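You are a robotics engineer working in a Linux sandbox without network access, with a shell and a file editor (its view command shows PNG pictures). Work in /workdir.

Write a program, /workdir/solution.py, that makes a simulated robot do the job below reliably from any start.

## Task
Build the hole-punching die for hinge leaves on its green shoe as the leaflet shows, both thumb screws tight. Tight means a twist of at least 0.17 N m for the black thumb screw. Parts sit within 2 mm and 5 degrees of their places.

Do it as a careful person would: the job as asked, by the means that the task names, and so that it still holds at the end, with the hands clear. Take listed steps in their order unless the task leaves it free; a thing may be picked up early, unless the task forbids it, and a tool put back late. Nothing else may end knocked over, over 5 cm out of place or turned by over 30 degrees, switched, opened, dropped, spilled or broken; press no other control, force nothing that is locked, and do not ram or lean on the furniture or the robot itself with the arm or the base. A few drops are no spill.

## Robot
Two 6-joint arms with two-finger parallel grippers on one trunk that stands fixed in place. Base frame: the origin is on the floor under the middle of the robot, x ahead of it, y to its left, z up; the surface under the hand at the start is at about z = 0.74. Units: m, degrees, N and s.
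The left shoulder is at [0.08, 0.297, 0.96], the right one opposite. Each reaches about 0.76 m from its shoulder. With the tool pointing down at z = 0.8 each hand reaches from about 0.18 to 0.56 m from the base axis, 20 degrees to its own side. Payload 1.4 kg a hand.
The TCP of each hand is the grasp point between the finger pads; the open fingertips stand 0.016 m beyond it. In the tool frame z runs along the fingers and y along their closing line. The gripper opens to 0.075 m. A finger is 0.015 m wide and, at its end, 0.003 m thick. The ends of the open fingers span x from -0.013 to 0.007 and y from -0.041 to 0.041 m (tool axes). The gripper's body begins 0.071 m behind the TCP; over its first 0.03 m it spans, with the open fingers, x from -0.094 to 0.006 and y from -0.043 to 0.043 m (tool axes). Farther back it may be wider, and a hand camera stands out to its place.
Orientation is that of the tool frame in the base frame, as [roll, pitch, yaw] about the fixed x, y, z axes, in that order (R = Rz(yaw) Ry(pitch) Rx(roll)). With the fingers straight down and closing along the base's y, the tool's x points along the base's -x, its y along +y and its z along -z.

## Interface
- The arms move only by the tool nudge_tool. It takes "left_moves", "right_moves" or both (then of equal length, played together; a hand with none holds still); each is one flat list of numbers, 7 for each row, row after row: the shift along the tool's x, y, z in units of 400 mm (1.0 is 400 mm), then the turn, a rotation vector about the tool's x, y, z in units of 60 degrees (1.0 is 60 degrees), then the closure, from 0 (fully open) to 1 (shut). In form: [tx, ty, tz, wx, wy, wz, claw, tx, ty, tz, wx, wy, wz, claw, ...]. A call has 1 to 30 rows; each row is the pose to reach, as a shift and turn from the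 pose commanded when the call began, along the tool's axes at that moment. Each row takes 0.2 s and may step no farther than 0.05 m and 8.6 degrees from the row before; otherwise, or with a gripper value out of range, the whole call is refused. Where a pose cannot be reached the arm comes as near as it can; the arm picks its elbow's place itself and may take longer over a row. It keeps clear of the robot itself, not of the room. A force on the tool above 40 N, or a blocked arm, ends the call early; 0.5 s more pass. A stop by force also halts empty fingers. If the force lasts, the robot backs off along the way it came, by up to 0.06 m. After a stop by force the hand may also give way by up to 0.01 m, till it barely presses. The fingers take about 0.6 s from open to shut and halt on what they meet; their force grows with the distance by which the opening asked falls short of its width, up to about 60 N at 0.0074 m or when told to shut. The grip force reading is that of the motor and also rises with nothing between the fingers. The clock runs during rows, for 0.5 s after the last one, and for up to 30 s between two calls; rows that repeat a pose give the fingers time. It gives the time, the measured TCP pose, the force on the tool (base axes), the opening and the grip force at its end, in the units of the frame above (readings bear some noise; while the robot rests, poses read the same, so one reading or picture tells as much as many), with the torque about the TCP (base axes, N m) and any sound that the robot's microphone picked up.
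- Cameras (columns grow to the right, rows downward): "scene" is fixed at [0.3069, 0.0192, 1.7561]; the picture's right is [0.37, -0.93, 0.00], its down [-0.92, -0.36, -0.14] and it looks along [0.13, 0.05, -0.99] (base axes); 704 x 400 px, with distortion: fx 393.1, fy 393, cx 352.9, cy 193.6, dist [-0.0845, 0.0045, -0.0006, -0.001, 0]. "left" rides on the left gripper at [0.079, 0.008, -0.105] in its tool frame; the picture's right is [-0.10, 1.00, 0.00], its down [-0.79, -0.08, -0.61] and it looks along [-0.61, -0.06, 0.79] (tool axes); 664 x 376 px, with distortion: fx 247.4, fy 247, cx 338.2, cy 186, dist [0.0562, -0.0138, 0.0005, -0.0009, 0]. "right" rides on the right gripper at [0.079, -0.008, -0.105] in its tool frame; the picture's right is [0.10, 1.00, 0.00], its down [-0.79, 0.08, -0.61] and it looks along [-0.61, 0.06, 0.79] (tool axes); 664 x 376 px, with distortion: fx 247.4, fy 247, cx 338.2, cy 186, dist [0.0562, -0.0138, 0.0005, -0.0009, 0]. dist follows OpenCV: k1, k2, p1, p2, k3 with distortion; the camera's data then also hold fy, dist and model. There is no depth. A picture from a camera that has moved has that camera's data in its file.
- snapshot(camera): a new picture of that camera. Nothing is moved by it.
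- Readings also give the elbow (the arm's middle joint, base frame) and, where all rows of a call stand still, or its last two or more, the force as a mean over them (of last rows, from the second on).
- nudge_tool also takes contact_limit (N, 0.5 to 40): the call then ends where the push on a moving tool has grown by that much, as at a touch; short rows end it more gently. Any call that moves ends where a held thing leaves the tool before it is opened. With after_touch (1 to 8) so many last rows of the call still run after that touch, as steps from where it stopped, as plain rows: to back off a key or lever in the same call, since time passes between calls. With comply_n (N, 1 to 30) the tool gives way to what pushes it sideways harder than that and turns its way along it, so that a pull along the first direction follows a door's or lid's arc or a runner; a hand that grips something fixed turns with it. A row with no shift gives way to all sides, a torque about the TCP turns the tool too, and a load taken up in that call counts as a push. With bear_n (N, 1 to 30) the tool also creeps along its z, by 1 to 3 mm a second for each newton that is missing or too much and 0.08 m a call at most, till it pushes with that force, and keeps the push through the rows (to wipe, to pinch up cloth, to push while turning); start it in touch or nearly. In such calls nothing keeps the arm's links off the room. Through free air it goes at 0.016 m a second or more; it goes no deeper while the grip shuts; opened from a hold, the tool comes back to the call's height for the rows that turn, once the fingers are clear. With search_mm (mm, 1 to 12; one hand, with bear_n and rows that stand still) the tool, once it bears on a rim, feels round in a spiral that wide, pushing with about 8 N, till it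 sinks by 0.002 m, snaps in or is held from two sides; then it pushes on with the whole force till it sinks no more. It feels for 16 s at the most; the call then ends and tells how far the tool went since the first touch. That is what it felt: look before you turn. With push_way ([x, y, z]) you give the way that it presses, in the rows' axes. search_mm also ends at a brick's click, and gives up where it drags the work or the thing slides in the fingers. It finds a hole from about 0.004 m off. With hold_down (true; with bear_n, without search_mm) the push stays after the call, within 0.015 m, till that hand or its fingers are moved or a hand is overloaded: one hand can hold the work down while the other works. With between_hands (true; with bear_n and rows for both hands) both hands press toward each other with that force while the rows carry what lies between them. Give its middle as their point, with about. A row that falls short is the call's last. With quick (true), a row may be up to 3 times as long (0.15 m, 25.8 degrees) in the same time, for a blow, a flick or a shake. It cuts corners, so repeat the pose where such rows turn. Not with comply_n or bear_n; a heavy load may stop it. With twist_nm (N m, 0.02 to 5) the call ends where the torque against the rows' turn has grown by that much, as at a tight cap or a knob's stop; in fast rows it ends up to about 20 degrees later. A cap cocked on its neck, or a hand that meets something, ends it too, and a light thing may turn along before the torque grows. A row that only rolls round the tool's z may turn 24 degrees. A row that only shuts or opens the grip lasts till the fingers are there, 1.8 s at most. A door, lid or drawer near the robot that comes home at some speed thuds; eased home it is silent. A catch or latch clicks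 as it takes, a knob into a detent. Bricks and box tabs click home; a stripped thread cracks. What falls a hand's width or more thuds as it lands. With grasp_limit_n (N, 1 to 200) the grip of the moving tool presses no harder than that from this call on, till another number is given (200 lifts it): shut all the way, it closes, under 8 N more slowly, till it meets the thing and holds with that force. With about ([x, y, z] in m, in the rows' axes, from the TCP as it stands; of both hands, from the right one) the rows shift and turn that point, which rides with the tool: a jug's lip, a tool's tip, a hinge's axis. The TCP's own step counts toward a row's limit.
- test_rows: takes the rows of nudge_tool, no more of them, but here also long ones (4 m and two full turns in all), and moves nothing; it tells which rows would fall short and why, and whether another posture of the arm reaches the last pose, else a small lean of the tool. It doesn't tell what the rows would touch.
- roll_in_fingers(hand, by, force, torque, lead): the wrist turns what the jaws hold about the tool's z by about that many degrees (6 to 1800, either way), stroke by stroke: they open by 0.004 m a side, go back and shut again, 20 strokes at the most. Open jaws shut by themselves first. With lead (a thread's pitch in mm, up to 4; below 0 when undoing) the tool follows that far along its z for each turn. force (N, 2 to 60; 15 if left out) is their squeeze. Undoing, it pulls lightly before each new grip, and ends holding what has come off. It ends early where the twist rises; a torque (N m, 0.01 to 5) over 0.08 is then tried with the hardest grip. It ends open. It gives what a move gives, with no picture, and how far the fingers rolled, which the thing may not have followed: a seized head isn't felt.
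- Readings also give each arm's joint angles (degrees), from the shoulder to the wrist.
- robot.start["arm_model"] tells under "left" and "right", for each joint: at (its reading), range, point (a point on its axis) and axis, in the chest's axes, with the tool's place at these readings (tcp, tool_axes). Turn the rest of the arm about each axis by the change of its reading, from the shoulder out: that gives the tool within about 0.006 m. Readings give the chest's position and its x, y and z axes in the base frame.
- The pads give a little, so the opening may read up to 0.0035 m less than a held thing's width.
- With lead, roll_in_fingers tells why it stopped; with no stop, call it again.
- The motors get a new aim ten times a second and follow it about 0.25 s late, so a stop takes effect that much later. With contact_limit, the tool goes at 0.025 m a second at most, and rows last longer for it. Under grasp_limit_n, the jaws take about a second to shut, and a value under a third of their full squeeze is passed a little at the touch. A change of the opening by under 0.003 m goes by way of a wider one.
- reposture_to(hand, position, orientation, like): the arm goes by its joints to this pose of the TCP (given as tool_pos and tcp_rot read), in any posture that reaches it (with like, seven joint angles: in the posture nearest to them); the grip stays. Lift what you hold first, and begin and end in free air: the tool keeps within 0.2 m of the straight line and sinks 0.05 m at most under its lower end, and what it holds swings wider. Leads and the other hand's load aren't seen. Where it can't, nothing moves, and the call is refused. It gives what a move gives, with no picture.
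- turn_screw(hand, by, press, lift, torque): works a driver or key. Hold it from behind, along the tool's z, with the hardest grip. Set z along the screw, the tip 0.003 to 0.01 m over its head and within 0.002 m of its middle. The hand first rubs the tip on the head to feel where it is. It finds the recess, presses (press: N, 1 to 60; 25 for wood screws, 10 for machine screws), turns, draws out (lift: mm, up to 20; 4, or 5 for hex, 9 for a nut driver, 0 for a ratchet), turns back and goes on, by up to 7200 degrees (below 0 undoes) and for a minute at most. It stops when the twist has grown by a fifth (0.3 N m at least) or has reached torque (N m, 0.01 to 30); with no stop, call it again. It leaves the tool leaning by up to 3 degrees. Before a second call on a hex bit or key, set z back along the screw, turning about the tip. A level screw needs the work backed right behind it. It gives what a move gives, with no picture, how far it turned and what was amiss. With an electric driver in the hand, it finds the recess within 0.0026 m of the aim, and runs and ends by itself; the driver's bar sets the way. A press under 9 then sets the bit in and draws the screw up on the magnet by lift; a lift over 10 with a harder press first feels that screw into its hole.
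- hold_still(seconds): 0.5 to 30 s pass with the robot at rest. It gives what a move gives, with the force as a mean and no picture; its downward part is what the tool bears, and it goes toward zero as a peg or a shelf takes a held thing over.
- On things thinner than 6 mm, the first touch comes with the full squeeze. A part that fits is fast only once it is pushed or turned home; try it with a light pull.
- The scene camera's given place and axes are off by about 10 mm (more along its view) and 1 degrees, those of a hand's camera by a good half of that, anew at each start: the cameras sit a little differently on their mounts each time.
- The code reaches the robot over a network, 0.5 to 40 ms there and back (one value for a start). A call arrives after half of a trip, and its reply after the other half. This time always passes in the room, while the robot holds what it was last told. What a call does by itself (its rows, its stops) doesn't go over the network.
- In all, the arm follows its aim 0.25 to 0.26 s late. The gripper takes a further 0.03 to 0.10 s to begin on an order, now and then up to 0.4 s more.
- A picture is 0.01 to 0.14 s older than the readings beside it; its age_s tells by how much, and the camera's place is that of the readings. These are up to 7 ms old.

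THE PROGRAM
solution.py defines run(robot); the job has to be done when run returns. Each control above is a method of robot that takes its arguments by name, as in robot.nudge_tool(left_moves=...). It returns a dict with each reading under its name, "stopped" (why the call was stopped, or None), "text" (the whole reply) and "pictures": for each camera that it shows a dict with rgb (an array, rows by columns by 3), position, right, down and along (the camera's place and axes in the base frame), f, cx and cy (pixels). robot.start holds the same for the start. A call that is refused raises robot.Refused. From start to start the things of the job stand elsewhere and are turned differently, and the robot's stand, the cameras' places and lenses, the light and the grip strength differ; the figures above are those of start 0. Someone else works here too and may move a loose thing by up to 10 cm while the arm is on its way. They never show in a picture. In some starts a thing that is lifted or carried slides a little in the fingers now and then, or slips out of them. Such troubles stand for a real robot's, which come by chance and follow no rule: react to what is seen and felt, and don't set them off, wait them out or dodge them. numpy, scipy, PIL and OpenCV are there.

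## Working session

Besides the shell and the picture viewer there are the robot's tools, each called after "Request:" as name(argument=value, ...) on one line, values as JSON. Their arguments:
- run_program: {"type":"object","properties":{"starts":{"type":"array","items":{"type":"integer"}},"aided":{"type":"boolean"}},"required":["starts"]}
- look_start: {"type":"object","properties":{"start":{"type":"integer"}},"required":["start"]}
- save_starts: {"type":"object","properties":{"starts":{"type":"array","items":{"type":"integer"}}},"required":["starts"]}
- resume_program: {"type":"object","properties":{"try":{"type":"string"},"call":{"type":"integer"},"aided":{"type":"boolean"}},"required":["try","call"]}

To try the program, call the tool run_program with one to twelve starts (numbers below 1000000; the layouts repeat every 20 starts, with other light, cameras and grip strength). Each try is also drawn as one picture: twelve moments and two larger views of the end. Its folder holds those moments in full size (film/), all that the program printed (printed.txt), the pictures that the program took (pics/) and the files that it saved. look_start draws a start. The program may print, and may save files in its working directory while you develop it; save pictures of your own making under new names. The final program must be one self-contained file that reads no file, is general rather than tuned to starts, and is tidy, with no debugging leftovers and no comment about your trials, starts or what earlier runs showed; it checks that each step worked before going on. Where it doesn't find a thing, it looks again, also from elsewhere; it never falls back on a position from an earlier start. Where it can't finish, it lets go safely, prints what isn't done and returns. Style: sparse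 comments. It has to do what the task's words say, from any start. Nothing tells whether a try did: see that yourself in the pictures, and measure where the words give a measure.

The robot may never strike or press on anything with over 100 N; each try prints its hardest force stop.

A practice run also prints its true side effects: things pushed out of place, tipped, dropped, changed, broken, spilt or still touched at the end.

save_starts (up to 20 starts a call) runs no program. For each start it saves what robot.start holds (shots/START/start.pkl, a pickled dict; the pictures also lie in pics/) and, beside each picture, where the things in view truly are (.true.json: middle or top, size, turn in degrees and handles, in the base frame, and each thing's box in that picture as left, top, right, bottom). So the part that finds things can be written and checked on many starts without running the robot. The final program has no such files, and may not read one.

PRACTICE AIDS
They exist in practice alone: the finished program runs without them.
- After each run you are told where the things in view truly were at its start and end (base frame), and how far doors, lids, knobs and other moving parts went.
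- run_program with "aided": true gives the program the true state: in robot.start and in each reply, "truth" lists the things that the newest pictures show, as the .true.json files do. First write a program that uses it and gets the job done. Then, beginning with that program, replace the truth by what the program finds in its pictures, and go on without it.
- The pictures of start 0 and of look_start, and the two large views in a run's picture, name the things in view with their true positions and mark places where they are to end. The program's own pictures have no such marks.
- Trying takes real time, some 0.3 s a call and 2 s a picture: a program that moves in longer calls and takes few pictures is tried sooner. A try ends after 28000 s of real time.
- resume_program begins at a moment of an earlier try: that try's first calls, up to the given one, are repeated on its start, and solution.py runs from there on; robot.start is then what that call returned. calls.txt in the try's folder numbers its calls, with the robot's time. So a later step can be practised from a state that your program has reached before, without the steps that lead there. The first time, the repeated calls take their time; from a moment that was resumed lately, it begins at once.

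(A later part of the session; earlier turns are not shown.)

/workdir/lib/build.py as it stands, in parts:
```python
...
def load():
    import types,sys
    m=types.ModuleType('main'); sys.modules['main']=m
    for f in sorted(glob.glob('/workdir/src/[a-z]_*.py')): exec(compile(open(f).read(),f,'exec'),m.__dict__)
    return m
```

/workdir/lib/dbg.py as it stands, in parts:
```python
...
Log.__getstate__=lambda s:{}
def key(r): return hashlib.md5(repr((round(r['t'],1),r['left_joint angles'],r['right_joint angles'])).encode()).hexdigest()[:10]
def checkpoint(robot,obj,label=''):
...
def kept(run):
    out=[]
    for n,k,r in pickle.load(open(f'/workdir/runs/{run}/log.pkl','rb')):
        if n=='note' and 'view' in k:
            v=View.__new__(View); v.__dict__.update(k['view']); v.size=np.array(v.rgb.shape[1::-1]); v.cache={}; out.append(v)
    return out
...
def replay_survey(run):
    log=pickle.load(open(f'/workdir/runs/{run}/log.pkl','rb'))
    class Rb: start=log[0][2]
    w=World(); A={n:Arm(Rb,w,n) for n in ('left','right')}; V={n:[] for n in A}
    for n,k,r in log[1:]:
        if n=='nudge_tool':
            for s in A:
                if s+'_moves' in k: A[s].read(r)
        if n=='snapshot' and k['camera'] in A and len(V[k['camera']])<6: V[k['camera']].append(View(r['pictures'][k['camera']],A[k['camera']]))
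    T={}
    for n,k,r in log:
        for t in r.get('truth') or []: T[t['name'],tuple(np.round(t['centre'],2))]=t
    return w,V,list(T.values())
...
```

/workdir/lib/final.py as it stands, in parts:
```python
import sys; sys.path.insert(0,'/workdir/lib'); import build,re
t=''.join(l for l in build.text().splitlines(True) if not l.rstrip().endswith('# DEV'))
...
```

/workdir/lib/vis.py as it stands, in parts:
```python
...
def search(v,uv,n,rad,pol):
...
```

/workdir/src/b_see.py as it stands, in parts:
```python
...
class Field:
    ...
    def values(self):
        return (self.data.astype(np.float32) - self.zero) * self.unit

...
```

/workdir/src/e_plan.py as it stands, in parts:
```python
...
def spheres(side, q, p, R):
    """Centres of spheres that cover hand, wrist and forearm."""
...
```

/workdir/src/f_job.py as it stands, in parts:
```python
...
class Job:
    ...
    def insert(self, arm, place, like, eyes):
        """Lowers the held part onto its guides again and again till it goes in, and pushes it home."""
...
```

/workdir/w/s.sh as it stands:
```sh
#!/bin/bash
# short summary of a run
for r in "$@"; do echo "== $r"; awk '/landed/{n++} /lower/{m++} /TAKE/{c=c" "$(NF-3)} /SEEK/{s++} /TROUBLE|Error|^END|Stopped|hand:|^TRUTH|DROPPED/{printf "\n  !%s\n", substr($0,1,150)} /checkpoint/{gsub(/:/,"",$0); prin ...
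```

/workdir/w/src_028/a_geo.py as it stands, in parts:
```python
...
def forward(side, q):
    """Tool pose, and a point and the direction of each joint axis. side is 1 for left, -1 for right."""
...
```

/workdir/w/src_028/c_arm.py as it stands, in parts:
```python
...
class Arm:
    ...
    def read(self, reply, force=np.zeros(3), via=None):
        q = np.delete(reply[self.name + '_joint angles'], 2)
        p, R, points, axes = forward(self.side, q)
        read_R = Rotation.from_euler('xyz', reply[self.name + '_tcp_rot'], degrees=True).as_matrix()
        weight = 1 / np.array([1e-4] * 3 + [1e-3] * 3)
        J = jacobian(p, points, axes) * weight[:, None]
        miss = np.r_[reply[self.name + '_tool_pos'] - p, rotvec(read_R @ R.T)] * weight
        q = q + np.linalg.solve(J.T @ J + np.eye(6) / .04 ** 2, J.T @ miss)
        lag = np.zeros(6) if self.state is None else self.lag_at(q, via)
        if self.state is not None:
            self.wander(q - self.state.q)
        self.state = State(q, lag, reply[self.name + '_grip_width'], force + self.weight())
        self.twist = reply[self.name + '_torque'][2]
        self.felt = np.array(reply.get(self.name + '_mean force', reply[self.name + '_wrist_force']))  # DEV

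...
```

```bash
cd /workdir; w/s.sh $(cd runs; ls -d 029_*) | cut -c1-420
```

```text
== 029_start40
survey[L0 G0 S1] dowel[L6 G1 1.00] dowel[L8 G1 1.63] dieP[L2 G1 9.16] bush[L2 G1 2.91] bush[L5 G1 4.80] bush[L2 G1 5.02] pillar[L2 G1 0.64] pillar[L2 G1 2.04] 
  ! 565 TROUBLE the spring is not home
  ! 611 TROUBLE the spring is not home
spring[L3 G5 0.82 1.45 1.70] spring[L3 G2 2.06] 
  ! 839 TROUBLE the punch plate does not go in
  ! 945 TROUBLE the punch plate does not go in
  !1083 TROUBLE the punch plate does not go in
punchP[L49 G2 5.52 6.95] punch[L2 G1 4.32] punch[L2 G1 4.11] punch[L2 G1 4.37] topP[L6 G3 4.43] screw[L1 G1 2.14] screw[L2 G1 2.70] screw[L0 G1] screw[L0 G2] 
  !TRUTH pi(-1,0,0,t2) do(0,0,0) sp(1,0,0) pi(1,0,0) do(0,0,0) sp(-1,0,0) diP(-1,0,0) bu(0,0,0) bu(-1,0,0) bu(0,0,0) puP(0,1,0) toP(0,1,-1) sc(-1,1,-1) s
  !END t=1908 cpu=209 real=3085 mem=226
== 029_start41
survey[L0 G0 S2] dowel[L2 G2 0.77] dowel[L2 G1 1.07] dieP[L6 G1 10.73] bush[L1 G3 3.18] bush[L2 G1 4.24] bush[L1 G2 4.61] pillar[L1 G1 0.51] pillar[L2 G2 1.21] spring[L1 G1 1.09] spring[L1 G1 1.83] punchP[L4 G2 6.75] punch[L2 G1 3.89] 
  ! 723 TROUBLE the punch is not where it should be
  ! 776 TROUBLE the punch is not where it should be
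  !1135 TROUBLE the arm fell short
  !1137 TROUBLE the arm fell short
  !1140 TROUBLE the arm fell short
  !1142 TROUBLE the arm fell short
  !1145 TROUBLE the arm fell short
  !1148 TROUBLE the arm fell short
  !1150 TROUBLE the arm fell short
  !1153 TROUBLE the arm fell short
  !Stopped: the arm fell short. Not done: the punch at 26 mm, the punch at -26 mm, the top plate at 0 mm, the screw at 46 mm, the screw at -46 mm.
  !TRUTH pi(0,-1,0) do(0,0,0) sp(1,0,0) pi(0,-1,0) do(0,0,0,t2) sp(0,-1,0) diP(0,0,0) bu(-1,0,0) pu(1,-1,0) bu(0,0,0) pu(46,-9,-41) bu(-1,0,0) pu(-232,-5
  !END t=1164 cpu=289 real=1736 mem=209
== 029_start43
survey[L0 G0 S3] dowel[L8 G2 2.61] dowel[L2 G2 4.51] dieP[L1 G1 3.27] bush[L1 G1 2.70] bush[L1 G3 4.34] bush[L1 G1 5.06] 
  ! 606 TROUBLE the pillar does not go in
  ! 712 TROUBLE the pillar does not go in
  ! 898 TROUBLE the pillar does not go in
  !1015 TROUBLE the pillar does not go in
pillar[L72 G4 2.07 2.78 3.06] pillar[L1 G1 5.72] spring[L1 G1 1.07] spring[L1 G1 1.50] punchP[L1 G1 2.62] punch[L3 G1 3.49] 
  !1506 TROUBLE the punch does not go in
punch[L21 G3 6.08 6.93] punch[L1 G2 7.01] topP[L1 G3 5.30] screw[L1 G1 2.15] screw[L3 G1 6.05] screw[L0 G2] 
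  !2280 TROUBLE stopped in row 24 (right hand): the held thing left the tool; the commanded pose is now the measured one
  !2310 TROUBLE stopped in row 21 (right hand): the held thing left the tool; the commanded pose is now the measured one
screw[L0 G3] 
  !TRUTH pi(1,0,0,t2) do(0,0,0) sp(1,0,0) pi(-1,0,0,t2) do(0,0,0) sp(-1,0,0) diP(0,-1,0) bu(0,0,0) bu(-1,-1,0) bu(0,-1,0) puP(0,1,0) toP(0,1,-1) sc(1,0,-
  !END t=2369 cpu=249 real=3438 mem=231
== 029_start44
survey[L0 G0] dowel[L2 G3 3.27] 
  ! 148 TROUBLE it cannot be reached
  ! 214 TROUBLE it cannot be reached
  ! 302 TROUBLE it cannot be reached
  ! 380 TROUBLE the dowel is not where it should be
  ! 434 TROUBLE it cannot be reached
  ! 492 TROUBLE it cannot be reached
  ! 535 TROUBLE the dowel is not where it should be
  ! 691 TROUBLE the dowel is not where it should be
  ! 773 TROUBLE the arm fell short
dowel[L2 G1 25.66 5.67 4.27 7.57 7.82 S15] dieP[L3 G1 6.72] bush[L1 G1 3.47] bush[L1 G3 4.42 4.31] bush[L2 G1 8.29] pillar[L2 G1 2.73] 
  !1089 TROUBLE stopped in row 7 (left hand): the held thing left the tool; the commanded pose is now the measured one
  !1089 TROUBLE the pillar is not where it should be
  !1134 TROUBLE it cannot be reached
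  !1152 TROUBLE it cannot be reached
  !1170 TROUBLE it cannot be reached
  !1188 TROUBLE it cannot be reached
  !1206 TROUBLE it cannot be reached
  !1224 TROUBLE it cannot be reached
  !1242 TROUBLE it cannot be reached
  !1260 TROUBLE it cannot be reached
  !Stopped: it cannot be reached. Not done: the pillar at -72 mm, the spring at 72 mm, the spring at -72 mm, the punch plate at 0 mm, the punch at 0 mm, 
  !TRUTH pi(0,0,0) do(0,0,0) sp(-183,48,-22) pi(-8,231,-21,t90) do(0,0,0,t2) sp(-225,-38,-22) diP(-1,-1,0) bu(-1,-1,0) pu(97,98,-46) bu(0,-1,0) pu(-142,2
  !END t=1271 cpu=274 real=1657 mem=268
== 029_start46
survey[L0 G0] dowel[L3 G2 1.57] dowel[L1 G2 1.63] dieP[L1 G1 2.98] bush[L1 G1 2.28] bush[L1 G1 2.52] bush[L1 G1 3.00] pillar[L2 G1 1.06] pillar[L1 G1 3.44] spring[L1 G1 0.98] spring[L1 G1 2.61] punchP[L1 G1 2.05] punch[L2 G1 3.46] punch[L1 G1 3.42] punch[L2 G1 3.98] topP[L1 G1 1.54] screw[L1 G1 1.82] screw[L1 G1 3.64] screw[L0 G1] screw[L0 G1] 
  !TRUTH pi(1,0,0,t2) sp(-1,0,0) pi(-1,0,0,t2) sp(1,0,0) diP(0,-1,0) puP(0,0,0) toP(0,0,-1) sc(1,0,-1) sc(-1,0,-1)
  !END t=1351 cpu=153 real=2082 mem=211
== 029_start47
survey[L0 G0] dowel[L3 G2 0.83] dowel[L4 G2 1.15] dieP[L3 G1 5.91] 
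  ! 376 TROUBLE the bush does not go in
  ! 495 TROUBLE the bush does not go in
bush[L40 G2 2.67 3.94] bush[L12 G1 2.52] 
  ! 725 TROUBLE the arm fell short
bush[L2 G1 2.28 2.47] pillar[L2 G1 0.51] pillar[L2 G1 1.42] spring[L1 G2 0.90] spring[L2 G1 1.53] punchP[L6 G1 4.11] punch[L1 G2 4.02] punch[L1 G1 3.93] punch[L4 G3 5.58 3.98] topP[L2 G2 30.63 2.12] screw[L1 G1 1.86] 
  !1380 TROUBLE the screw is not where it should be
screw[L3 G1 2.74 3.30 S1] 
  !1707 TROUBLE stopped in row 17 (left hand): the held thing left the tool; the commanded pose is now the measured one
screw[L0 G2] screw[L0 G1] 
  !TRUTH pi(1,0,0,t2) do(0,0,0) sp(1,0,0) pi(-1,0,0,t2) sp(-1,0,0) diP(-1,0,0) bu(-1,0,0) bu(-1,0,0) bu(-1,0,0) puP(0,0,0) toP(0,0,-1) sc(-1,0,-1) sc(1,0
  !END t=2045 cpu=228 real=3144 mem=217
== 029_start51
survey[L0 G0] dowel[L2 G3 1.86] dowel[L1 G3 2.85] dieP[L3 G2 3.00] bush[L2 G1 2.45] bush[L1 G1 2.61] bush[L1 G1 3.59] pillar[L3 G1 1.50] pillar[L3 G1 4.63] spring[L1 G1 0.55] spring[L1 G1 0.80] punchP[L1 G1 2.14] punch[L2 G1 3.32] punch[L2 G1 3.40] 
  ! 872 TROUBLE the punch does not go in
  ! 986 TROUBLE the punch does not go in
punch[L39 G2 6.50 7.00] topP[L3 G1 2.67] screw[L4 G1 2.86] screw[L2 G1 3.47] 
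  !1445 TROUBLE stopped in row 21 (right hand): the held thing left the tool; the commanded pose is now the measured one
screw[L0 G2] 
  !1732 TROUBLE stopped in row 12 (right hand): the held thing left the tool; the commanded pose is now the measured one
screw[L0 G2] 
  !TRUTH pi(-1,0,0,t2) sp(1,-1,0) pi(1,0,0,t2) sp(-1,0,0) diP(-1,-1,0) bu(-1,-1,0) puP(0,-1,0) toP(0,-1,-1) sc(1,-1,-1) sc(-1,-1,-1)
  !END t=1834 cpu=184 real=2897 mem=209
== 029_start52
survey[L0 G0] dowel[L1 G3 1.40] dowel[L1 G1 2.13] dieP[L4 G1 3.04] bush[L2 G1 2.28] bush[L1 G1 2.55] bush[L3 G1 2.63] pillar[L4 G3 0.96] pillar[L1 G2 3.35] spring[L1 G1 0.46] spring[L1 G1 3.23] punchP[L4 G1 2.08] punch[L4 G1 3.92] punch[L1 G3 3.94] punch[L1 G2 5.65] topP[L1 G1 2.16] screw[L1 G2 1.84] screw[L3 G2 4.18] screw[L0 G1] screw[L0 G2] 
  !TRUTH pi(1,-1,0,t2) sp(-1,0,0) pi(-1,0,0,t2) sp(1,0,0) diP(-1,-1,0) bu(-1,-1,0) bu(-1,-1,0) bu(-1,-1,0) puP(0,-1,0) toP(0,-1,-1) sc(-2,-1,-1) sc(1,-1,
  !END t=1487 cpu=149 real=2260 mem=211
== 029_start53
survey[L0 G0 S1] dowel[L2 G2 0.71] dowel[L3 G1 0.94] dieP[L4 G1 3.29] bush[L4 G1 2.79] 
  ! 350 TROUBLE the arm fell short
  ! 351 TROUBLE the arm fell short
  ! 352 TROUBLE the arm fell short
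  ! 352 TROUBLE the arm fell short
  ! 353 TROUBLE the arm fell short
  ! 354 TROUBLE the arm fell short
  ! 355 TROUBLE the arm fell short
  ! 356 TROUBLE the arm fell short
  ! 356 TROUBLE the arm fell short
  ! 357 TROUBLE the arm fell short
  !Stopped: the arm fell short. Not done: the bush at 26 mm, the bush at -26 mm, the pillar at 72 mm, the pillar at -72 mm, the spring at 72 mm, the spri
  !TRUTH pi(30,283,3) do(0,0,0,t2) sp(-106,33,-22) pi(30,223,3) do(0,0,0) sp(108,48,-22) diP(-1,0,0) bu(205,150,-23) pu(60,247,-46,t17) bu(-1,0,0) pu(-17
  !END t=388 cpu=87 real=764 mem=195
== 029_start57
survey[L0 G0 S8] dowel[L3 G1 0.79] dowel[L3 G1 1.06] dieP[L3 G1 12.63] bush[L5 G1 2.87] 
  ! 635 TROUBLE the bush does not go in
  ! 663 TROUBLE the arm fell short
bush[L20 G2 2.91 3.92] bush[L3 G1 4.41] pillar[L1 G1 0.53] pillar[L3 G1 1.22] spring[L1 G1 0.54] spring[L2 G1 1.26] punchP[L3 G1 7.51] 
  !1031 TROUBLE the punch is not where it should be
punch[L2 G1 4.83 5.48 S3] 
  !1129 TROUBLE the punch is not where it should be
  !1424 TROUBLE the punch is not where it should be
  !1592 TROUBLE it cannot be reached
  !1632 TROUBLE it cannot be reached
  !1672 TROUBLE it cannot be reached
  !1712 TROUBLE it cannot be reached
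  !1804 TROUBLE it cannot be reached
  !1880 TROUBLE it cannot be reached
  !1930 TROUBLE it cannot be reached
  !2017 TROUBLE it cannot be reached
  !Stopped: it cannot be reached. Not done: the punch at 26 mm, the punch at -26 mm, the top plate at 0 mm, the screw at 46 mm, the screw at -46 mm.
  !TRUTH pi(0,1,0,t2) sp(0,1,0) pi(0,1,0,t2) sp(0,1,0) diP(-1,0,0) bu(-1,0,0) pu(129,150,-46) bu(-1,0,0) pu(233,193,-46) bu(-1,0,0) pu(1,2,0) puP(1,2,0) 
  !END t=2028 cpu=405 real=2662 mem=349
== 029_start58
survey[L0 G0] dowel[L4 G1 0.73] dowel[L2 G1 1.38] dieP[L2 G1 3.17] bush[L1 G1 2.59] bush[L3 G1 2.78] bush[L3 G5 3.17] pillar[L3 G1 0.43] pillar[L2 G1 1.36] spring[L1 G1 0.47] spring[L1 G1 1.87] punchP[L2 G1 2.56] punch[L1 G1 3.70] 
  ! 801 TROUBLE the punch does not go in
punch[L18 G1 3.85] 
  ! 911 TROUBLE the arm fell short
  ! 913 TROUBLE the arm fell short
  ! 920 TROUBLE the arm fell short
punch[L5 G3 36.37 5.40 5.74] topP[L2 G2 2.98] screw[L1 G1 1.87] 
  !1098 TROUBLE the arm fell short
screw[L1 G1 2.89 3.17] screw[L0 G1] 
  !1624 TROUBLE stopped in row 14 (left hand): the held thing left the tool; the commanded pose is now the measured one
screw[L0 G2] 
  !TRUTH pi(-1,1,0,t2) sp(0,1,0) pi(1,1,0) sp(-1,1,0) diP(0,1,0) puP(0,1,0) toP(-1,1,-1) sc(1,1,-1) sc(-1,1,-1)
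  !END t=1682 cpu=189 real=2575 mem=214
== 029_start59
survey[L0 G0 S15] 
  ! 430 TROUBLE the dowel does not go in
  ! 529 TROUBLE the dowel does not go in
  ! 677 TROUBLE the dowel does not go in
dowel[L53 G4 0.70 1.38] dowel[L15 G3 0.85] dieP[L4 G1 7.82] bush[L6 G2 2.66] bush[L7 G3 4.28] 
  !1441 TROUBLE stopped in row 7 (right hand): the held thing left the tool; the commanded pose is now the measured one
  !1441 TROUBLE the top plate is not where it should be
bush[L6 G10 12.76 14.88 4.31 S34] pillar[L6 G2 0.43] pillar[L3 G2 0.79] spring[L1 G2 0.46] spring[L1 G4 0.79] 
  !2126 TROUBLE a pose is out of reach
punchP[L18 G2 5.26 5.70] punch[L2 G2 3.40] punch[L1 G2 3.33] 
  !2367 TROUBLE it cannot be reached
punch[L1 G2 4.65 S2] topP[L1 G2 2.59] screw[L1 G1 1.78] screw[L1 G2 1.90] 
  !Stopped: CAP
  !TRUTH pi(-1,0,0) do(0,0,0) sp(-1,0,0) pi(-1,0,0) do(0,0,0) sp(-1,0,0) diP(-1,0,0) bu(-1,0,0) bu(0,0,0) bu(0,0,0) puP(-1,1,0) toP(-2,1,-1) sc(-1,1,4) s
  !END t=2605 cpu=449 real=3418 mem=330
```

```bash
cd /workdir; cat > w/short.py <<'EOF'
import sys; sys.path.insert(0,'/workdir/lib')
from dbg import *
for run in sys.argv[1:]:
    log=pickle.load(open(f'/workdir/runs/{run}/log.pkl','rb')); c=0
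    for i,(n,k,r) in enumerate(log):
        if n=='nudge_tool' and ('out of reach' in r['text'] or r['stopped']):
            c+=1
            if c>2: continue
            s='left' if 'left_moves' in k else 'right'
            print(run,i,r['t'],s,len(k[s+'_moves'])//7,'q',np.delete(r[s+'_joint angles'],2),r[s+'_tool_pos'],r[s+'_tcp_rot'],'\n   ',r['text'].split('\nt:')[0][:420].replace('\n',' '))
EOF
python w/short.py 029_start53 029_start41 029_start44 029_start47 029_start57 029_start58; sed -n '/^JOINT_LOW/,/^class /p' src/a_geo.py | head -110
```

```text
029_start53 266 350.0 right 14 q [ 47.1  62.8  46.9  67.2  81.9 -52.2] [0.4024, 0.0534, 0.8098] [177.4, 8.3, -80.7] 
    t: 350.0 left_tool_pos: [0.5274, 0.145, 0.8949] left_tcp_rot: [-175.8, 32.5, 99.4] left_wrist_force: [0.0, -0.7, 0.4] left_torque: [0.0, 0.0, -0.02] left_grip_width: 0.0159 left_grasp_force: 0.1 left_joint angles: [12.2, 48.8, 0.0, 55.5, 67.1, 58.3, -67.2] left_elbow: [0.2754, 0.2525, 1.1326] right_tool_pos: [0.4024, 0.0534, 0.8098] right_tcp_rot: [177.4, 8.3, -80.7] right_wrist_force: [1.6, 2.0, -0.2] right_torque: 
029_start53 267 350.8 right 2 q [ 47.1  62.8  46.9  67.2  81.8 -52.3] [0.4024, 0.0535, 0.8099] [177.4, 8.4, -80.5] 
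    t: 350.8 left_tool_pos: [0.5274, 0.145, 0.8949] left_tcp_rot: [-175.8, 32.5, 99.4] left_wrist_force: [0.2, -0.2, -0.3] left_torque: [0.03, 0.02, 0.0] left_grip_width: 0.0159 left_grasp_force: 0.1 left_joint angles: [12.2, 48.8, 0.0, 55.5, 67.1, 58.3, -67.2] left_elbow: [0.2754, 0.2525, 1.1326] right_tool_pos: [0.4024, 0.0535, 0.8099] right_tcp_rot: [177.4, 8.4, -80.5] right_wrist_force: [0.6, 2.1, -0.7] right_torque:
029_start41 765 1134.9 right 8 q [ 58.4  38.4  98.1  43.8  88.  -32.2] [0.2624, -0.0042, 0.79] [178.2, 0.8, -89.4] 
    t: 1134.9 left_tool_pos: [0.3721, 0.1329, 0.9001] left_tcp_rot: [179.2, 45.5, 110.8] left_wrist_force: [1.1, 0.6, 1.1] left_torque: [-0.01, 0.02, -0.02] left_grip_width: 0.0197 left_grasp_force: 0.1 left_joint angles: [17.1, 1.4, 0.0, 129.1, 16.9, 56.4, -41.7] left_elbow: [0.0842, 0.2909, 1.2259] right_tool_pos: [0.2624, -0.0042, 0.79] right_tcp_rot: [178.2, 0.8, -89.4] right_wrist_force: [-0.7, -0.5, -2.1] right_tor
029_start41 767 1137.3 right 3 q [ 58.4  38.4  98.   44.   88.  -32.2] [0.2624, -0.0044, 0.7905] [178.1, 0.8, -89.4] 
    t: 1137.3 left_tool_pos: [0.372, 0.1329, 0.9001] left_tcp_rot: [179.2, 45.5, 110.8] left_wrist_force: [0.5, 0.6, 0.2] left_torque: [0.01, 0.0, -0.04] left_grip_width: 0.0197 left_grasp_force: 0.0 left_joint angles: [17.1, 1.4, 0.0, 129.1, 16.9, 56.4, -41.7] left_elbow: [0.0842, 0.2909, 1.2259] right_tool_pos: [0.2624, -0.0044, 0.7905] right_tcp_rot: [178.1, 0.8, -89.4] right_wrist_force: [-0.2, -0.3, -1.5] right_torq
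029_start44 415 772.9 left 14 q [ 23.6  52.7  80.   15.  113.7  26.7] [0.5767, 0.1275, 0.7785] [175.3, 39.0, -171.7] 
    t: 772.9 left_tool_pos: [0.5767, 0.1275, 0.7785] left_tcp_rot: [175.3, 39.0, -171.7] left_wrist_force: [-0.3, 0.3, 1.6] left_torque: [0.0, 0.09, -0.03] left_grip_width: 0.0216 left_grasp_force: 0.1 left_joint angles: [23.6, 52.7, 0.0, 80.0, 15.0, 113.7, 26.7] left_elbow: [0.2701, 0.2064, 1.1223] left hand out of reach, approached as far as the arm can: row 10 (row 10: the arm would meet the other arm; short by 0.003 
029_start44 675 1089.1 left 7 q [  8.8  31.9 101.7  -2.2  91.5   0.3] [0.584, 0.223, 0.867] [178.8, 48.7, 171.6] 
    t: 1089.1 left_tool_pos: [0.584, 0.223, 0.867] left_tcp_rot: [178.8, 48.7, 171.6] left_wrist_force: [0.4, 0.2, 0.4] left_torque: [0.05, 0.02, -0.02] left_grip_width: 0.0 left_grasp_force: 33.2 left_joint angles: [8.8, 31.9, 0.0, 101.7, -2.2, 91.5, 0.3] left_elbow: [0.2213, 0.2774, 1.1857] right_tool_pos: [0.5007, -0.11, 0.8776] right_tcp_rot: [173.6, 56.9, 170.3] right_wrist_force: [0.1, -0.7, -0.9] right_torque: [-0
029_start47 656 725.4 right 15 q [  8.5  12.9 146.2  13.6  89.7  -3.7] [0.2671, -0.2711, 0.7658] [-179.9, 7.3, -167.8] 
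    t: 725.4 left_tool_pos: [0.4497, 0.0583, 0.8055] left_tcp_rot: [-176.7, -0.1, 98.6] left_wrist_force: [1.0, -0.5, 0.3] left_torque: [-0.04, 0.05, -0.02] left_grip_width: 0.0216 left_grasp_force: 0.0 left_joint angles: [35.0, 60.7, 0.0, 53.0, 68.8, 87.8, -46.4] left_elbow: [0.2627, 0.1573, 1.0881] right_tool_pos: [0.2671, -0.2711, 0.7658] right_tcp_rot: [-179.9, 7.3, -167.8] right_wrist_force: [1.1, -1.2, 1.4] right_t
029_start47 1305 1706.8 left 26 q [29.  50.  61.1 59.7 85.4 -6.8] [0.465, 0.0655, 0.8534] [-176.5, 9.7, 144.1] 
    t: 1706.8 left_tool_pos: [0.465, 0.0655, 0.8534] left_tcp_rot: [-176.5, 9.7, 144.1] left_wrist_force: [0.7, 0.0, -0.3] left_torque: [0.01, 0.04, -0.02] left_grip_width: 0.0 left_grasp_force: 43.5 left_joint angles: [29.0, 50.0, 0.0, 61.1, 59.7, 85.4, -6.8] left_elbow: [0.2552, 0.1896, 1.1304] right_tool_pos: [0.3806, -0.1369, 0.967] right_tcp_rot: [-176.3, 54.8, -115.8] right_wrist_force: [0.1, 0.2, -0.1] right_torqu
029_start57 480 662.6 left 5 q [ 27.5  58.4  58.5  60.3  85.1 -69.8] [0.5044, 0.0994, 0.7973] [179.1, 5.5, 82.6] 
    t: 662.6 left_tool_pos: [0.5044, 0.0994, 0.7973] left_tcp_rot: [179.1, 5.5, 82.6] left_wrist_force: [2.0, -1.9, 9.7] left_torque: [0.03, 0.08, -0.02] left_grip_width: 0.0124 left_grasp_force: 38.5 left_joint angles: [27.5, 58.4, 0.0, 58.5, 60.3, 85.1, -69.8] left_elbow: [0.2749, 0.1881, 1.1003] left hand out of reach, approached as far as the arm can: row 3 (row 3: the arm would meet the other arm; short by 0.003 m a
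029_start58 682 911.0 left 13 q [ 50.2  52.3  50.6  73.4  84.  -84.5] [0.3952, -0.0615, 0.8818] [176.9, 6.3, 44.9] 
    t: 911.0 left_tool_pos: [0.3952, -0.0615, 0.8818] left_tcp_rot: [176.9, 6.3, 44.9] left_wrist_force: [0.6, -0.7, 1.4] left_torque: [0.06, 0.04, 0.06] left_grip_width: 0.0108 left_grasp_force: 42.9 left_joint angles: [50.2, 52.3, 0.0, 50.6, 73.4, 84.0, -84.5] left_elbow: [0.2063, 0.1253, 1.1221] left hand out of reach, approached as far as the arm can: row 2 (row 2: the arm would meet the other arm; short by 0.003 m a
029_start58 685 913.1 left 10 q [ 50.2  52.1  49.4  74.6  84.2 -82.3] [0.3946, -0.0603, 0.888] [176.9, 6.3, 47.2] 
    t: 913.1 left_tool_pos: [0.3946, -0.0603, 0.888] left_tcp_rot: [176.9, 6.3, 47.2] left_wrist_force: [-4.6, 4.6, -1.5] left_torque: [-0.01, 0.03, -0.05] left_grip_width: 0.0108 left_grasp_force: 42.0 left_joint angles: [50.2, 52.1, 0.0, 49.4, 74.6, 84.2, -82.3] left_elbow: [0.2063, 0.1253, 1.1221] left hand out of reach, approached as far as the arm can: row 3 (row 3: the arm would meet the other arm; short by 0.005 m
JOINT_LOW = np.array([-148, -88, 24, -88, 2, -118.])
JOINT_HIGH = np.array([173, 118, 175, 88, 178, 118.])
LINK_MASS = np.array([1.47, .98, .47, .4, .7])


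def forward(side, q):
    """Tool pose, and a point and the direction of each joint axis. side is 1 for left, -1 for right."""
    points = np.array([[.06, 0, .96], [.08, 0, .96], [.08, 0, 1.224], [.02, 0, 1.469], [.02, 0, 1.543],
                       [.02, 0, 1.543], [.064, -.1663 * side, 1.543]]) + [0, .3 * side, 0]
    axes = np.array([[0, 0, -side], [0, 1, 0], [0, 1, 0], [0, 1, 0], [-side, 0, 0], [0, 1, 0.]])
    R, p = EYE, np.zeros(3)
    for i in range(6):
        r = rot(axes[i] * q[i] * DEG)
        points[i], axes[i], p, R = R @ points[i] + p, R @ axes[i], p + R @ (points[i] - r @ points[i]), R @ r
    return R @ points[6] + p, R @ np.array([[1, 0, 0], [0, 0, -side], [0, side, 0]]), points[:6], axes


def inverse(side, p, R):
    """Joint angles for a tool pose, or for a stack of poses; nan where it is out of reach."""
    x, z = R[..., 0], R[..., 2]
    wrist = p - .044 * x - .1663 * z - [.06, .3 * side, .96]
    a = np.arctan2(wrist[..., 1], wrist[..., 0])
    out = np.stack([np.cos(a), np.sin(a), 0 * a], -1)
    pitch = np.arctan2((z * out).sum(-1), z[..., 2]) % (2 * np.pi)
    r = (wrist * out).sum(-1) - .02 - .074 * np.sin(pitch)
    h = wrist[..., 2] - .074 * np.cos(pitch)
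    upper, fore = .264, np.hypot(.06, .245)
    c = (r * r + h * h - upper ** 2 - fore ** 2) / (2 * upper * fore)
    bend = np.where(abs(c) <= 1, np.arccos(np.clip(c, -1, 1)), np.nan)
    q2 = np.arctan2(r, h) - np.arctan2(fore * np.sin(bend), upper + fore * np.cos(bend))
    q3 = bend + np.arctan2(.06, .245)
    q5 = np.arccos(np.clip(-side * cross(out, z)[..., 2], -1, 1))
    x0 = np.cos(pitch)[..., None] * out - np.sin(pitch)[..., None] * UP
    q6 = np.arctan2((cross(x0, x) * z).sum(-1), (x0 * x).sum(-1))
    return np.stack([-side * a, q2, q3, pitch - q2 - q3, q5, -side * q6], -1) / DEG


def joint_room(q):
    """Degrees left to the nearest joint limit."""
    return np.nan_to_num(np.minimum(q - JOINT_LOW, JOINT_HIGH - q).min(-1), nan=-99)


def jacobian(p, points, axes):
    """Twist of the tool at p for one degree of each joint."""
    return np.vstack([cross(axes, p - points).T, axes.T]) * DEG


def gravity_torque(R, points, axes):
    centres = np.vstack([(points[1:4] + points[2:5]) / 2, points[4] + np.outer([.02, .08], R[:, 2])])
    moments = cross(centres[None] - points[:, None], np.outer(LINK_MASS, -9.8 * UP)[None])
    return np.triu((moments * axes[:, None]).sum(-1), -1).sum(1)


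# ---------------------------------------------------------------- shapes

def segment(a, b, step):
    a, b = np.array(a, float), np.array(b, float)
    n = max(1, round(norm(b - a) / step))
    return np.c_[a + np.outer((np.arange(n) + .5) / n, b - a), np.tile((b - a) / n, (n, 1))]


def circle(x, y, z, r, n):
    a = (np.arange(n) + .5) * 2 * np.pi / n
    c, s = r * np.cos(a), r * np.sin(a)
    return np.c_[x + c, y + s, z + 0 * a, -s * 2 * np.pi / n, c * 2 * np.pi / n, 0 * a]


def rectangle(hx, hy, z, step, y=0):
    c = [(hx, y - hy, z), (hx, y + hy, z), (-hx, y + hy, z), (-hx, y - hy, z)]
    return np.vstack([segment(c[i - 1], c[i], step) for i in range(4)])


def corners(xs, ys, zs):
    return np.array([[x, y, z] for x in xs for y in ys for z in zs], float)


class Solid:
```

```bash
cd /workdir; awk '$1>300' runs/029_start53/out.txt | head -30 | cut -c1-200
```

```text
[checkpoint survey: call 42 t=98.1 cpu=48]
[checkpoint dowel at 46 mm: call 71 t=145.7 cpu=54]
[checkpoint dowel at -46 mm: call 105 t=200.6 cpu=59]
[checkpoint die plate at 0 mm: call 144 t=261.2 cpu=65]
 301    landed [ 0.0 -0.4  0.0] 0.39 aim [-0.3  0.2 -0.0] trim [ 0.4  0.6  0.1]
 303    pressed [-0.4 -0.6  0.0] 1.04 [ 1.0  0.7  9.5]
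 304    look [0.91 0.46] foot [ 4.8 -0.  28.2] axis [ 6.9 -0.2] sd [0.3 0.1 0.4]
 304    seen [ 0.7 -1.3  0.0] 0.19
 308    landed [-0.5  0.1  0.0] 2.70 aim [-0.3  0.2 -0.0] trim [ 0.3  0.9  0.1]
 309    pressed [-1.5 -0.1  0.0] 10.40 [ 0.6  0.3  5.5]
 312    pushed [-0.8 -1.4 -1.6] [  1.3   1.6  13.6]
 317    look [0.88 0.68] bush [0.41  0.021 0.762] lean 0.4
 317    left at [-0.7 -0.4 -0.4] 0.40
[checkpoint bush at 0 mm: call 182 t=316.7 cpu=73]
 317 TAKE bush [ 0.238 -0.211  0.74 ] lean 0.3 arm 1 cost 4.01 0.72 tilt 7.58
 325    look [0.78] bush [ 0.238 -0.211  0.74 ] lean 0.3
 328    lower [-0.3 -1.3  0.3]
 328    look [0.76] bush [ 0.238 -0.211  0.74 ] lean 0.4
 330    grip 12.50
 332    look [0.84] foot [ 2.8 -0.1 28.5] axis [ 6.  -0.3] sd [0.4 0.1 0.7]
 332  PUT cost 0.90 True foot [ 2.8 -0.1 28.5] axis [ 6.  -0.3] sd [0.4 0.1 0.7]
 348    look [0.90 0.63] foot [ 3.5 -0.1 27.8] axis [ 6.5 -0.4] sd [0.2 0.1 0.3]
 350 TROUBLE the arm fell short
 351 TROUBLE the arm fell short
 352 TROUBLE the arm fell short
 352 TROUBLE the arm fell short
 353 TROUBLE the arm fell short
 354 TROUBLE the arm fell short
 355 TROUBLE the arm fell short
 356 TROUBLE the arm fell short
```

```bash
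cd /workdir; cat > w/short.py <<'EOF'
import sys,re,glob; sys.path.insert(0,'/workdir/lib')
from dbg import *
def sph(side,q):
    p,R=forward(side,q)[:2]; return spheres(side,q[None],p[None],R[None])
for run in sys.argv[1:]:
    log=pickle.load(open(f'/workdir/runs/{run}/log.pkl','rb')); c=0; least=(9,)
    for i,(n,k,r) in enumerate(log):
        if n!='nudge_tool': continue
        Q=[np.delete(r[s+'_joint angles'],2) for s in ('left','right')]
        a,b=sph(1,Q[0]),sph(-1,Q[1]); D=norm(a[0][:,None]-b[0],axis=-1)-ARM_RADII[:,None]-ARM_RADII
        if 'out of reach' in r['text']:
            c+=1
            if c>3: continue
            print(run,i,r['t'],'gap %.3f'%D.min(),np.unravel_index(D.argmin(),D.shape),re.search(r'\w+ hand out of reach.*',r['text'])[0][60:200], Q[0],Q[1])
        else: least=min(least,(D.min().round(3),i,np.unravel_index(D.argmin(),D.shape)))
    print('   least ok gap',run,least)
EOF
python w/short.py $(cd runs; ls -d 029_*) | sed 's/np.int64//g;s/np.float..//g'
```

```text
   least ok gap 029_start40 ((0.039), 485, ((3), (0)))
029_start41 765 1134.9 gap 0.057 ((1), (3)) ow 4 (row 4: the arm would meet the other arm; short by 0.008 m and 0.0 degrees) [ 17.1   1.4 129.1  16.9  56.4 -41.7] [ 58.4  38.4  98.1  43.8  88.  -32.2]
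029_start41 767 1137.3 gap 0.056 ((1), (3)) ow 1 (row 1: the arm would meet the other arm; short by 0.019 m and 1.0 degrees) [ 17.1   1.4 129.1  16.9  56.4 -41.7] [ 58.4  38.4  98.   44.   88.  -32.2]
029_start41 769 1140.0 gap 0.055 ((1), (3)) ow 1 (row 1: the arm would meet the other arm; short by 0.021 m and 1.0 degrees) [ 17.1   1.4 129.1  16.9  56.4 -41.7] [ 58.4  38.3  97.9  44.   88.  -32.2]
   least ok gap 029_start41 ((0.039), 399, ((3), (0)))
   least ok gap 029_start43 ((0.039), 233, ((3), (8)))
029_start44 415 772.9 gap 0.060 ((9), (3)) w 10 (row 10: the arm would meet the other arm; short by 0.003 m and 1.0 degrees) [ 23.6  52.7  80.   15.  113.7  26.7] [59.8 28.9 94.6 43.4 95.5 29.3]
   least ok gap 029_start44 ((0.041), 472, ((3), (4)))
   least ok gap 029_start46 ((0.046), 464, ((3), (6)))
029_start47 656 725.4 gap 0.187 ((3), (3)) ow 12 (row 12: the arm would meet the robot's body; short by 0.003 m and 1.0 degrees) [ 35.   60.7  53.   68.8  87.8 -46.4] [  8.5  12.9 146.2  13.6  89.7  -3.7]
   least ok gap 029_start47 ((0.05), 549, ((3), (0)))
   least ok gap 029_start51 ((0.039), 140, ((3), (8)))
   least ok gap 029_start52 ((0.043), 196, ((3), (8)))
029_start53 266 350.0 gap 0.053 ((1), (3)) ow 4 (row 4: the arm would meet the other arm; short by 0.018 m and 2.0 degrees) [ 12.2  48.8  55.5  67.1  58.3 -67.2] [ 47.1  62.8  46.9  67.2  81.9 -52.2]
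029_start53 267 350.8 gap 0.053 ((1), (3)) ow 1 (row 1: the arm would meet the other arm; short by 0.03 m and 2.0 degrees) [ 12.2  48.8  55.5  67.1  58.3 -67.2] [ 47.1  62.8  46.9  67.2  81.8 -52.3]
029_start53 268 351.6 gap 0.053 ((1), (3)) ow 1 (row 1: the arm would meet the other arm; short by 0.029 m and 2.0 degrees) [ 12.2  48.8  55.5  67.1  58.3 -67.2] [ 47.1  62.8  46.9  67.2  81.8 -52.4]
   least ok gap 029_start53 ((0.049), 261, ((1), (3)))
029_start57 480 662.6 gap 0.056 ((8), (3)) w 3 (row 3: the arm would meet the other arm; short by 0.003 m and 0.0 degrees) [ 27.5  58.4  58.5  60.3  85.1 -69.8] [ 54.1  29.1  95.7  42.1 129.6  69.3]
   least ok gap 029_start57 ((0.041), 967, ((3), (5)))
029_start58 682 911.0 gap 0.065 ((3), (1)) w 2 (row 2: the arm would meet the other arm; short by 0.003 m and 0.0 degrees) [ 50.2  52.3  50.6  73.4  84.  -84.5] [  9.5  20.4  90.4  47.9  69.2 -38.7]
029_start58 685 913.1 gap 0.064 ((3), (1)) w 3 (row 3: the arm would meet the other arm; short by 0.005 m and 2.0 degrees) [ 50.2  52.1  49.4  74.6  84.2 -82.3] [  9.5  20.4  90.4  47.8  69.2 -38.6]
029_start58 688 919.9 gap 0.061 ((3), (1)) w 4 (row 4: the arm would meet the other arm; short by 0.005 m and 4.0 degrees) [ 50.2  52.1  47.9  75.3  84.1 -79.4] [  9.5  20.4  90.4  47.8  69.2 -38.5]
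   least ok gap 029_start58 ((0.041), 157, ((0), (3)))
   least ok gap 029_start59 ((0.04), 1332, ((3), (8)))
```

View /workdir/runs/029_start53/film.png

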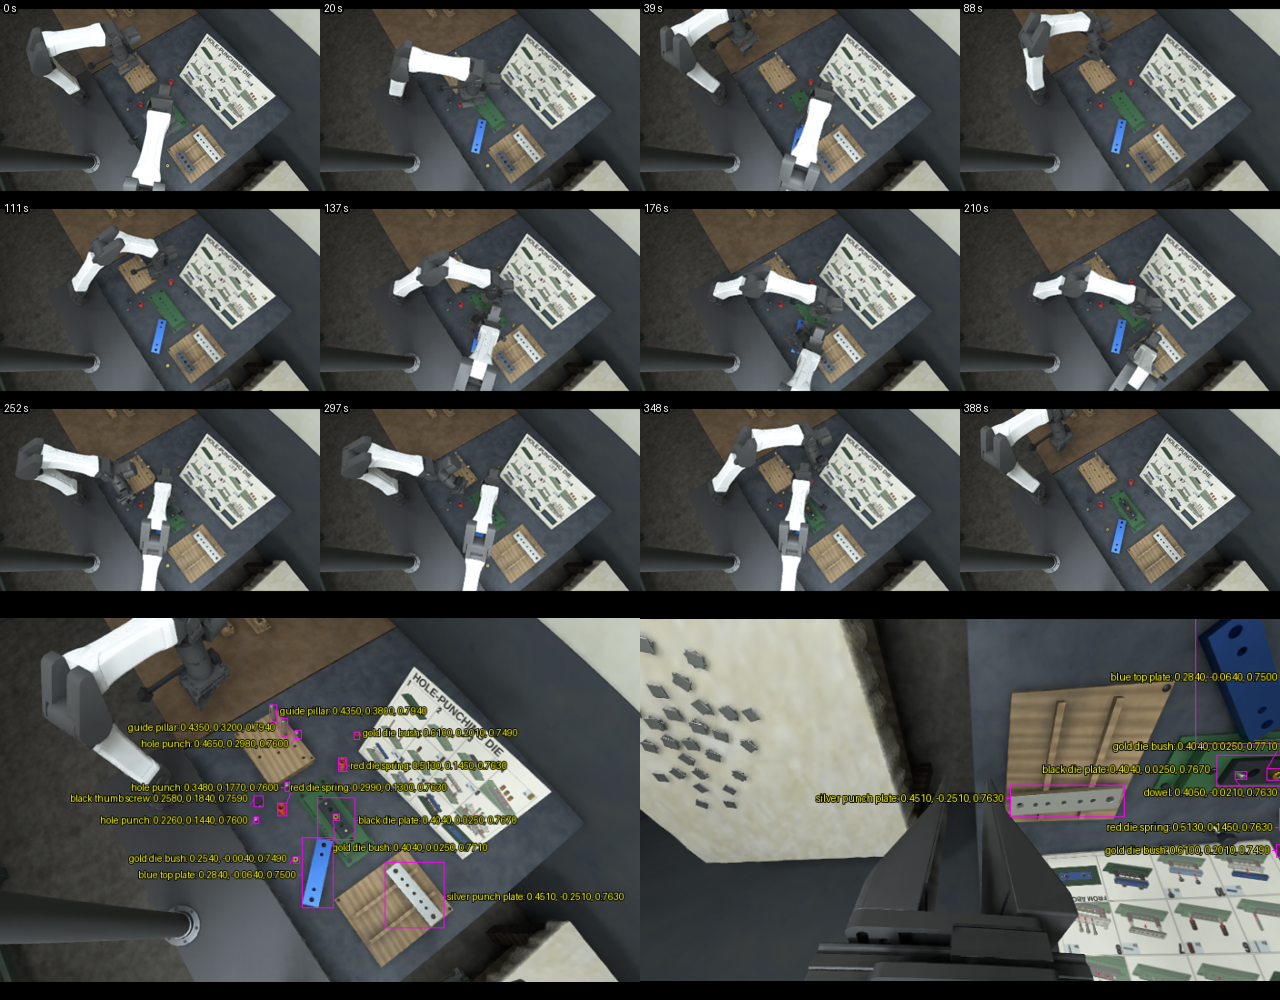

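```bash
cd /workdir; python - <<'EOF'
import sys,re; sys.path.insert(0,'/workdir/lib')
import pickle
for run,idx in (('029_start47',[656,1305]),('029_start44',[415]),('029_start53',[266])):
    log=pickle.load(open(f'/workdir/runs/{run}/log.pkl','rb'))
    for i in idx:
        n,k,r=log[i]; print(len(list(k.values())[0])//7,[l for l in r['text'].split('\n') if len(l)>75])
print([r['text'][:300] for n,k,r in log if n=='test_rows'][:2])
EOF
awk '$1>255 && $1<560' runs/029_start47/out.txt | grep -v look | cut -c1-130 | head -70
```

```text
15 ["right hand out of reach, approached as far as the arm can: row 12 (row 12: the arm would meet the robot's body; short by 0.003 m and 1.0 degrees)"]
26 ['stopped in row 17 (left hand): the held thing left the tool; the commanded pose is now the measured one']
14 ['left hand out of reach, approached as far as the arm can: row 10 (row 10: the arm would meet the other arm; short by 0.003 m and 1.0 degrees)']
14 ['right hand out of reach, approached as far as the arm can: row 4 (row 4: the arm would meet the other arm; short by 0.018 m and 2.0 degrees)']
['every row is in reach', 'every row is in reach']
 269    landed [-1.5  0.7 -0.0] 0.82 aim [ 0.0  0.0  0.0] trim [-1.0 -1.0  0.0]
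 270    pressed [-1.7  0.8 -0.0] 0.69 [-1.1  1.3  6.7]
 272    seen [ 0.6  1.8 -0.0] -0.28
 275    landed [-2.1  0.7 -0.0] 0.82 aim [ 0.1 -0.0  0.0] trim [-0.4 -1.3  0.0]
 278    landed [ 0.0 -1.0 -0.0] 2.72 aim [ 0.1 -0.0  0.0] trim [ 0.5 -1.6  0.0]
 280    pressed [-0.3 -0.6 -0.0] 6.12 [-0.1  0.1  5.4]
 282    pushed [ 0.8  0.8  3.2] [-4.8  3.0 11.6]
 283    seen [ 0.5  0.0 -0.0] 6.42
 287    landed [-0.2  0.0 -0.0] 0.68 aim [-0.3 -0.1  0.0] trim [ 0.5 -1.2  0.0]
 288    pressed [-0.2  0.1 -0.0] 0.67 [-1.4  1.0  7.8]
 290    seen [ 1.1  1.6 -0.0] 0.60
 293    landed [-0.7  0.9 -0.0] 1.17 aim [-0.3 -0.1  0.0] trim [ 0.4 -1.2  0.0]
 295    pressed [-0.6  1.0 -0.0] 0.95 [ 1.0 -0.1  8.5]
 296    seen [ 0.6  2.0 -0.0] 0.48
 299    landed [-0.4 -1.1 -0.0] 2.88 aim [-0.3 -0.1  0.0] trim [ 0.6 -1.6  0.0]
 301    pressed [-0.7 -1.0 -0.0] 6.06 [ 1.1  0.1  5.4]
 303    pushed [ 0.7  1.1  2.8] [ 2.4 -2.5 15.2]
 305    seen [ 0.4 -0.1 -0.0] 6.21
 308    landed [ 0.3 -0.5 -0.0] 0.60 aim [-0.7 -0.1 -0.0] trim [ 0.6 -1.2  0.0]
 310    pressed [ 0.5 -0.6 -0.0] 0.51 [ 1.7 -0.7  8.6]
 311    seen [ 1.8  1.2 -0.0] 0.50
 314    landed [-0.6 -0.0 -0.0] 1.16 aim [-0.7 -0.1 -0.0] trim [ 0.2 -1.1  0.0]
 316    pressed [-0.5  0.1 -0.0] 0.79 [ 1.6 -0.5  8.3]
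 317    seen [ 0.4  1.0 -0.0] 0.58
 320    landed [-0.7 -1.3 -0.0] 3.05 aim [-0.6 -0.3 -0.0] trim [ 0.2 -1.1  0.0]
 322    pressed [-0.8 -1.3 -0.0] 6.02 [ 1.3 -0.1  5.4]
 325    pushed [ 0.9  0.7  2.9] [ 2.3 -1.9 14.6]
 326    seen [ 0.2 -0.2 -0.0] 6.10
 330    landed [-0.8  0.6 -0.0] 1.06 aim [-0.8 -0.1 -0.0] trim [ 0.2 -0.7  0.0]
 331    pressed [-0.8  0.9 -0.0] 1.02 [-0.4  0.1  8.0]
 332    seen [ 1.0  2.2 -0.0] 0.58
 336    landed [-0.2  1.5 -0.0] 0.82 aim [-0.8 -0.1 -0.0] trim [ 0.2 -1.0  0.0]
 337    pressed [-0.2  1.8 -0.0] 0.89 [-0.3  0.3  7.0]
 338    seen [ 1.3  2.8 -0.0] 0.47
 342    landed [-1.3 -0.0 -0.0] 1.12 aim [-0.8 -0.1 -0.0] trim [-0.1 -1.7  0.0]
 343    pressed [-1.0 -0.1 -0.0] 1.10 [ 0.2 -0.2  8.1]
 344    seen [-0.0  0.7 -0.0] 0.55
 348    landed [-0.5 -1.7 -0.0] 1.26 aim [-1.0 -0.4  0.0] trim [ 0.1 -1.7  0.0]
 349    pressed [-1.1 -1.2 -0.0] 6.31 [-1.0  1.2  4.8]
 352    pushed [ 0.5  1.0  2.5] [ 1.4 -0.5 13.5]
 353    seen [-0.1 -0.5 -0.0] 6.08
 357    landed [-1.8 -0.1 -0.0] 0.83 aim [-1.2 -0.1 -0.0] trim [-0.1 -1.2  0.0]
 358    pressed [-2.0  0.0 -0.0] 0.69 [ 1.2 -0.5  6.6]
 359    seen [-0.1  1.4 -0.0] 0.62
 363    landed [-0.1 -1.0 -0.0] 1.24 aim [-1.2 -0.1 -0.0] trim [ 0.1 -1.2  0.0]
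 364    pressed [-0.9 -1.7 -0.0] 6.39 [-1.4  1.2  5.3]
 367    pushed [ 0.7  0.8  2.3] [ 2.6 -2.4 14.9]
 368    seen [ 0.4 -0.1 -0.0] 6.44
 372    landed [-2.5  0.8 -0.0] 1.03 aim [-1.2 -0.1 -0.0] trim [-0.3 -0.8  0.0]
 373    pressed [-2.6  0.8 -0.0] 1.10 [ 3.5 -2.2 10.2]
 374    seen [-0.2  2.7 -0.0] 0.69
 376 TROUBLE the bush does not go in
 376  PUT cost 8.11 True foot [-0.7 -0.2 26.1] axis [ 5.3 -0.6] sd [0.2 0.2 0.4]
 385    landed [-0.9 -1.0 -0.0] 3.68 aim [ 0.0  0.0  0.0] trim [ 0.2 -1.2  0.0]
 386    pressed [-1.2 -0.2 -0.0] 5.69 [-0.8  1.1  5.6]
 389    pushed [ 0.1  1.6  3.3] [ 1.8 -1.3 14.8]
 390    seen [-0.5  0.0 -0.0] 5.44
 394    landed [ 0.9 -0.2 -0.0] 0.15 aim [ 0.3  0.1 -0.0] trim [ 0.6 -0.8  0.0]
 395    pressed [ 0.9 -0.0 -0.0] -0.14 [ 1.0 -0.9  8.2]
 396    seen [ 2.7  1.4 -0.0] 0.29
 400    landed [ 1.3  0.8 -0.0] 0.87 aim [ 0.3  0.1 -0.0] trim [ 0.4 -0.7  0.0]
 401    pressed [ 1.5  0.9 -0.0] 0.62 [ 0.8 -0.3  7.8]
 402    seen [ 2.5  2.4 -0.0] 0.14
 406    landed [-0.6 -0.6 -0.0] 3.99 aim [ 0.3  0.1 -0.0] trim [-0.0 -0.9  0.0]
 407    pressed [-0.5 -0.6 -0.0] 5.68 [ 0.9 -0.1  6.2]
 410    pushed [ 0.8  1.1  3.2] [-4.9  3.0 11.2]
 411    seen [ 0.2  0.6 -0.0] 5.65
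 415    landed [ 1.0 -0.2 -0.0] 0.54 aim [ 0.2 -0.4 -0.0] trim [ 0.4 -0.6  0.0]
 416    pressed [ 1.2 -0.2 -0.0] 0.31 [ 2.6 -1.2  9.3]
 418    seen [ 2.6  1.6 -0.0] -0.25
```

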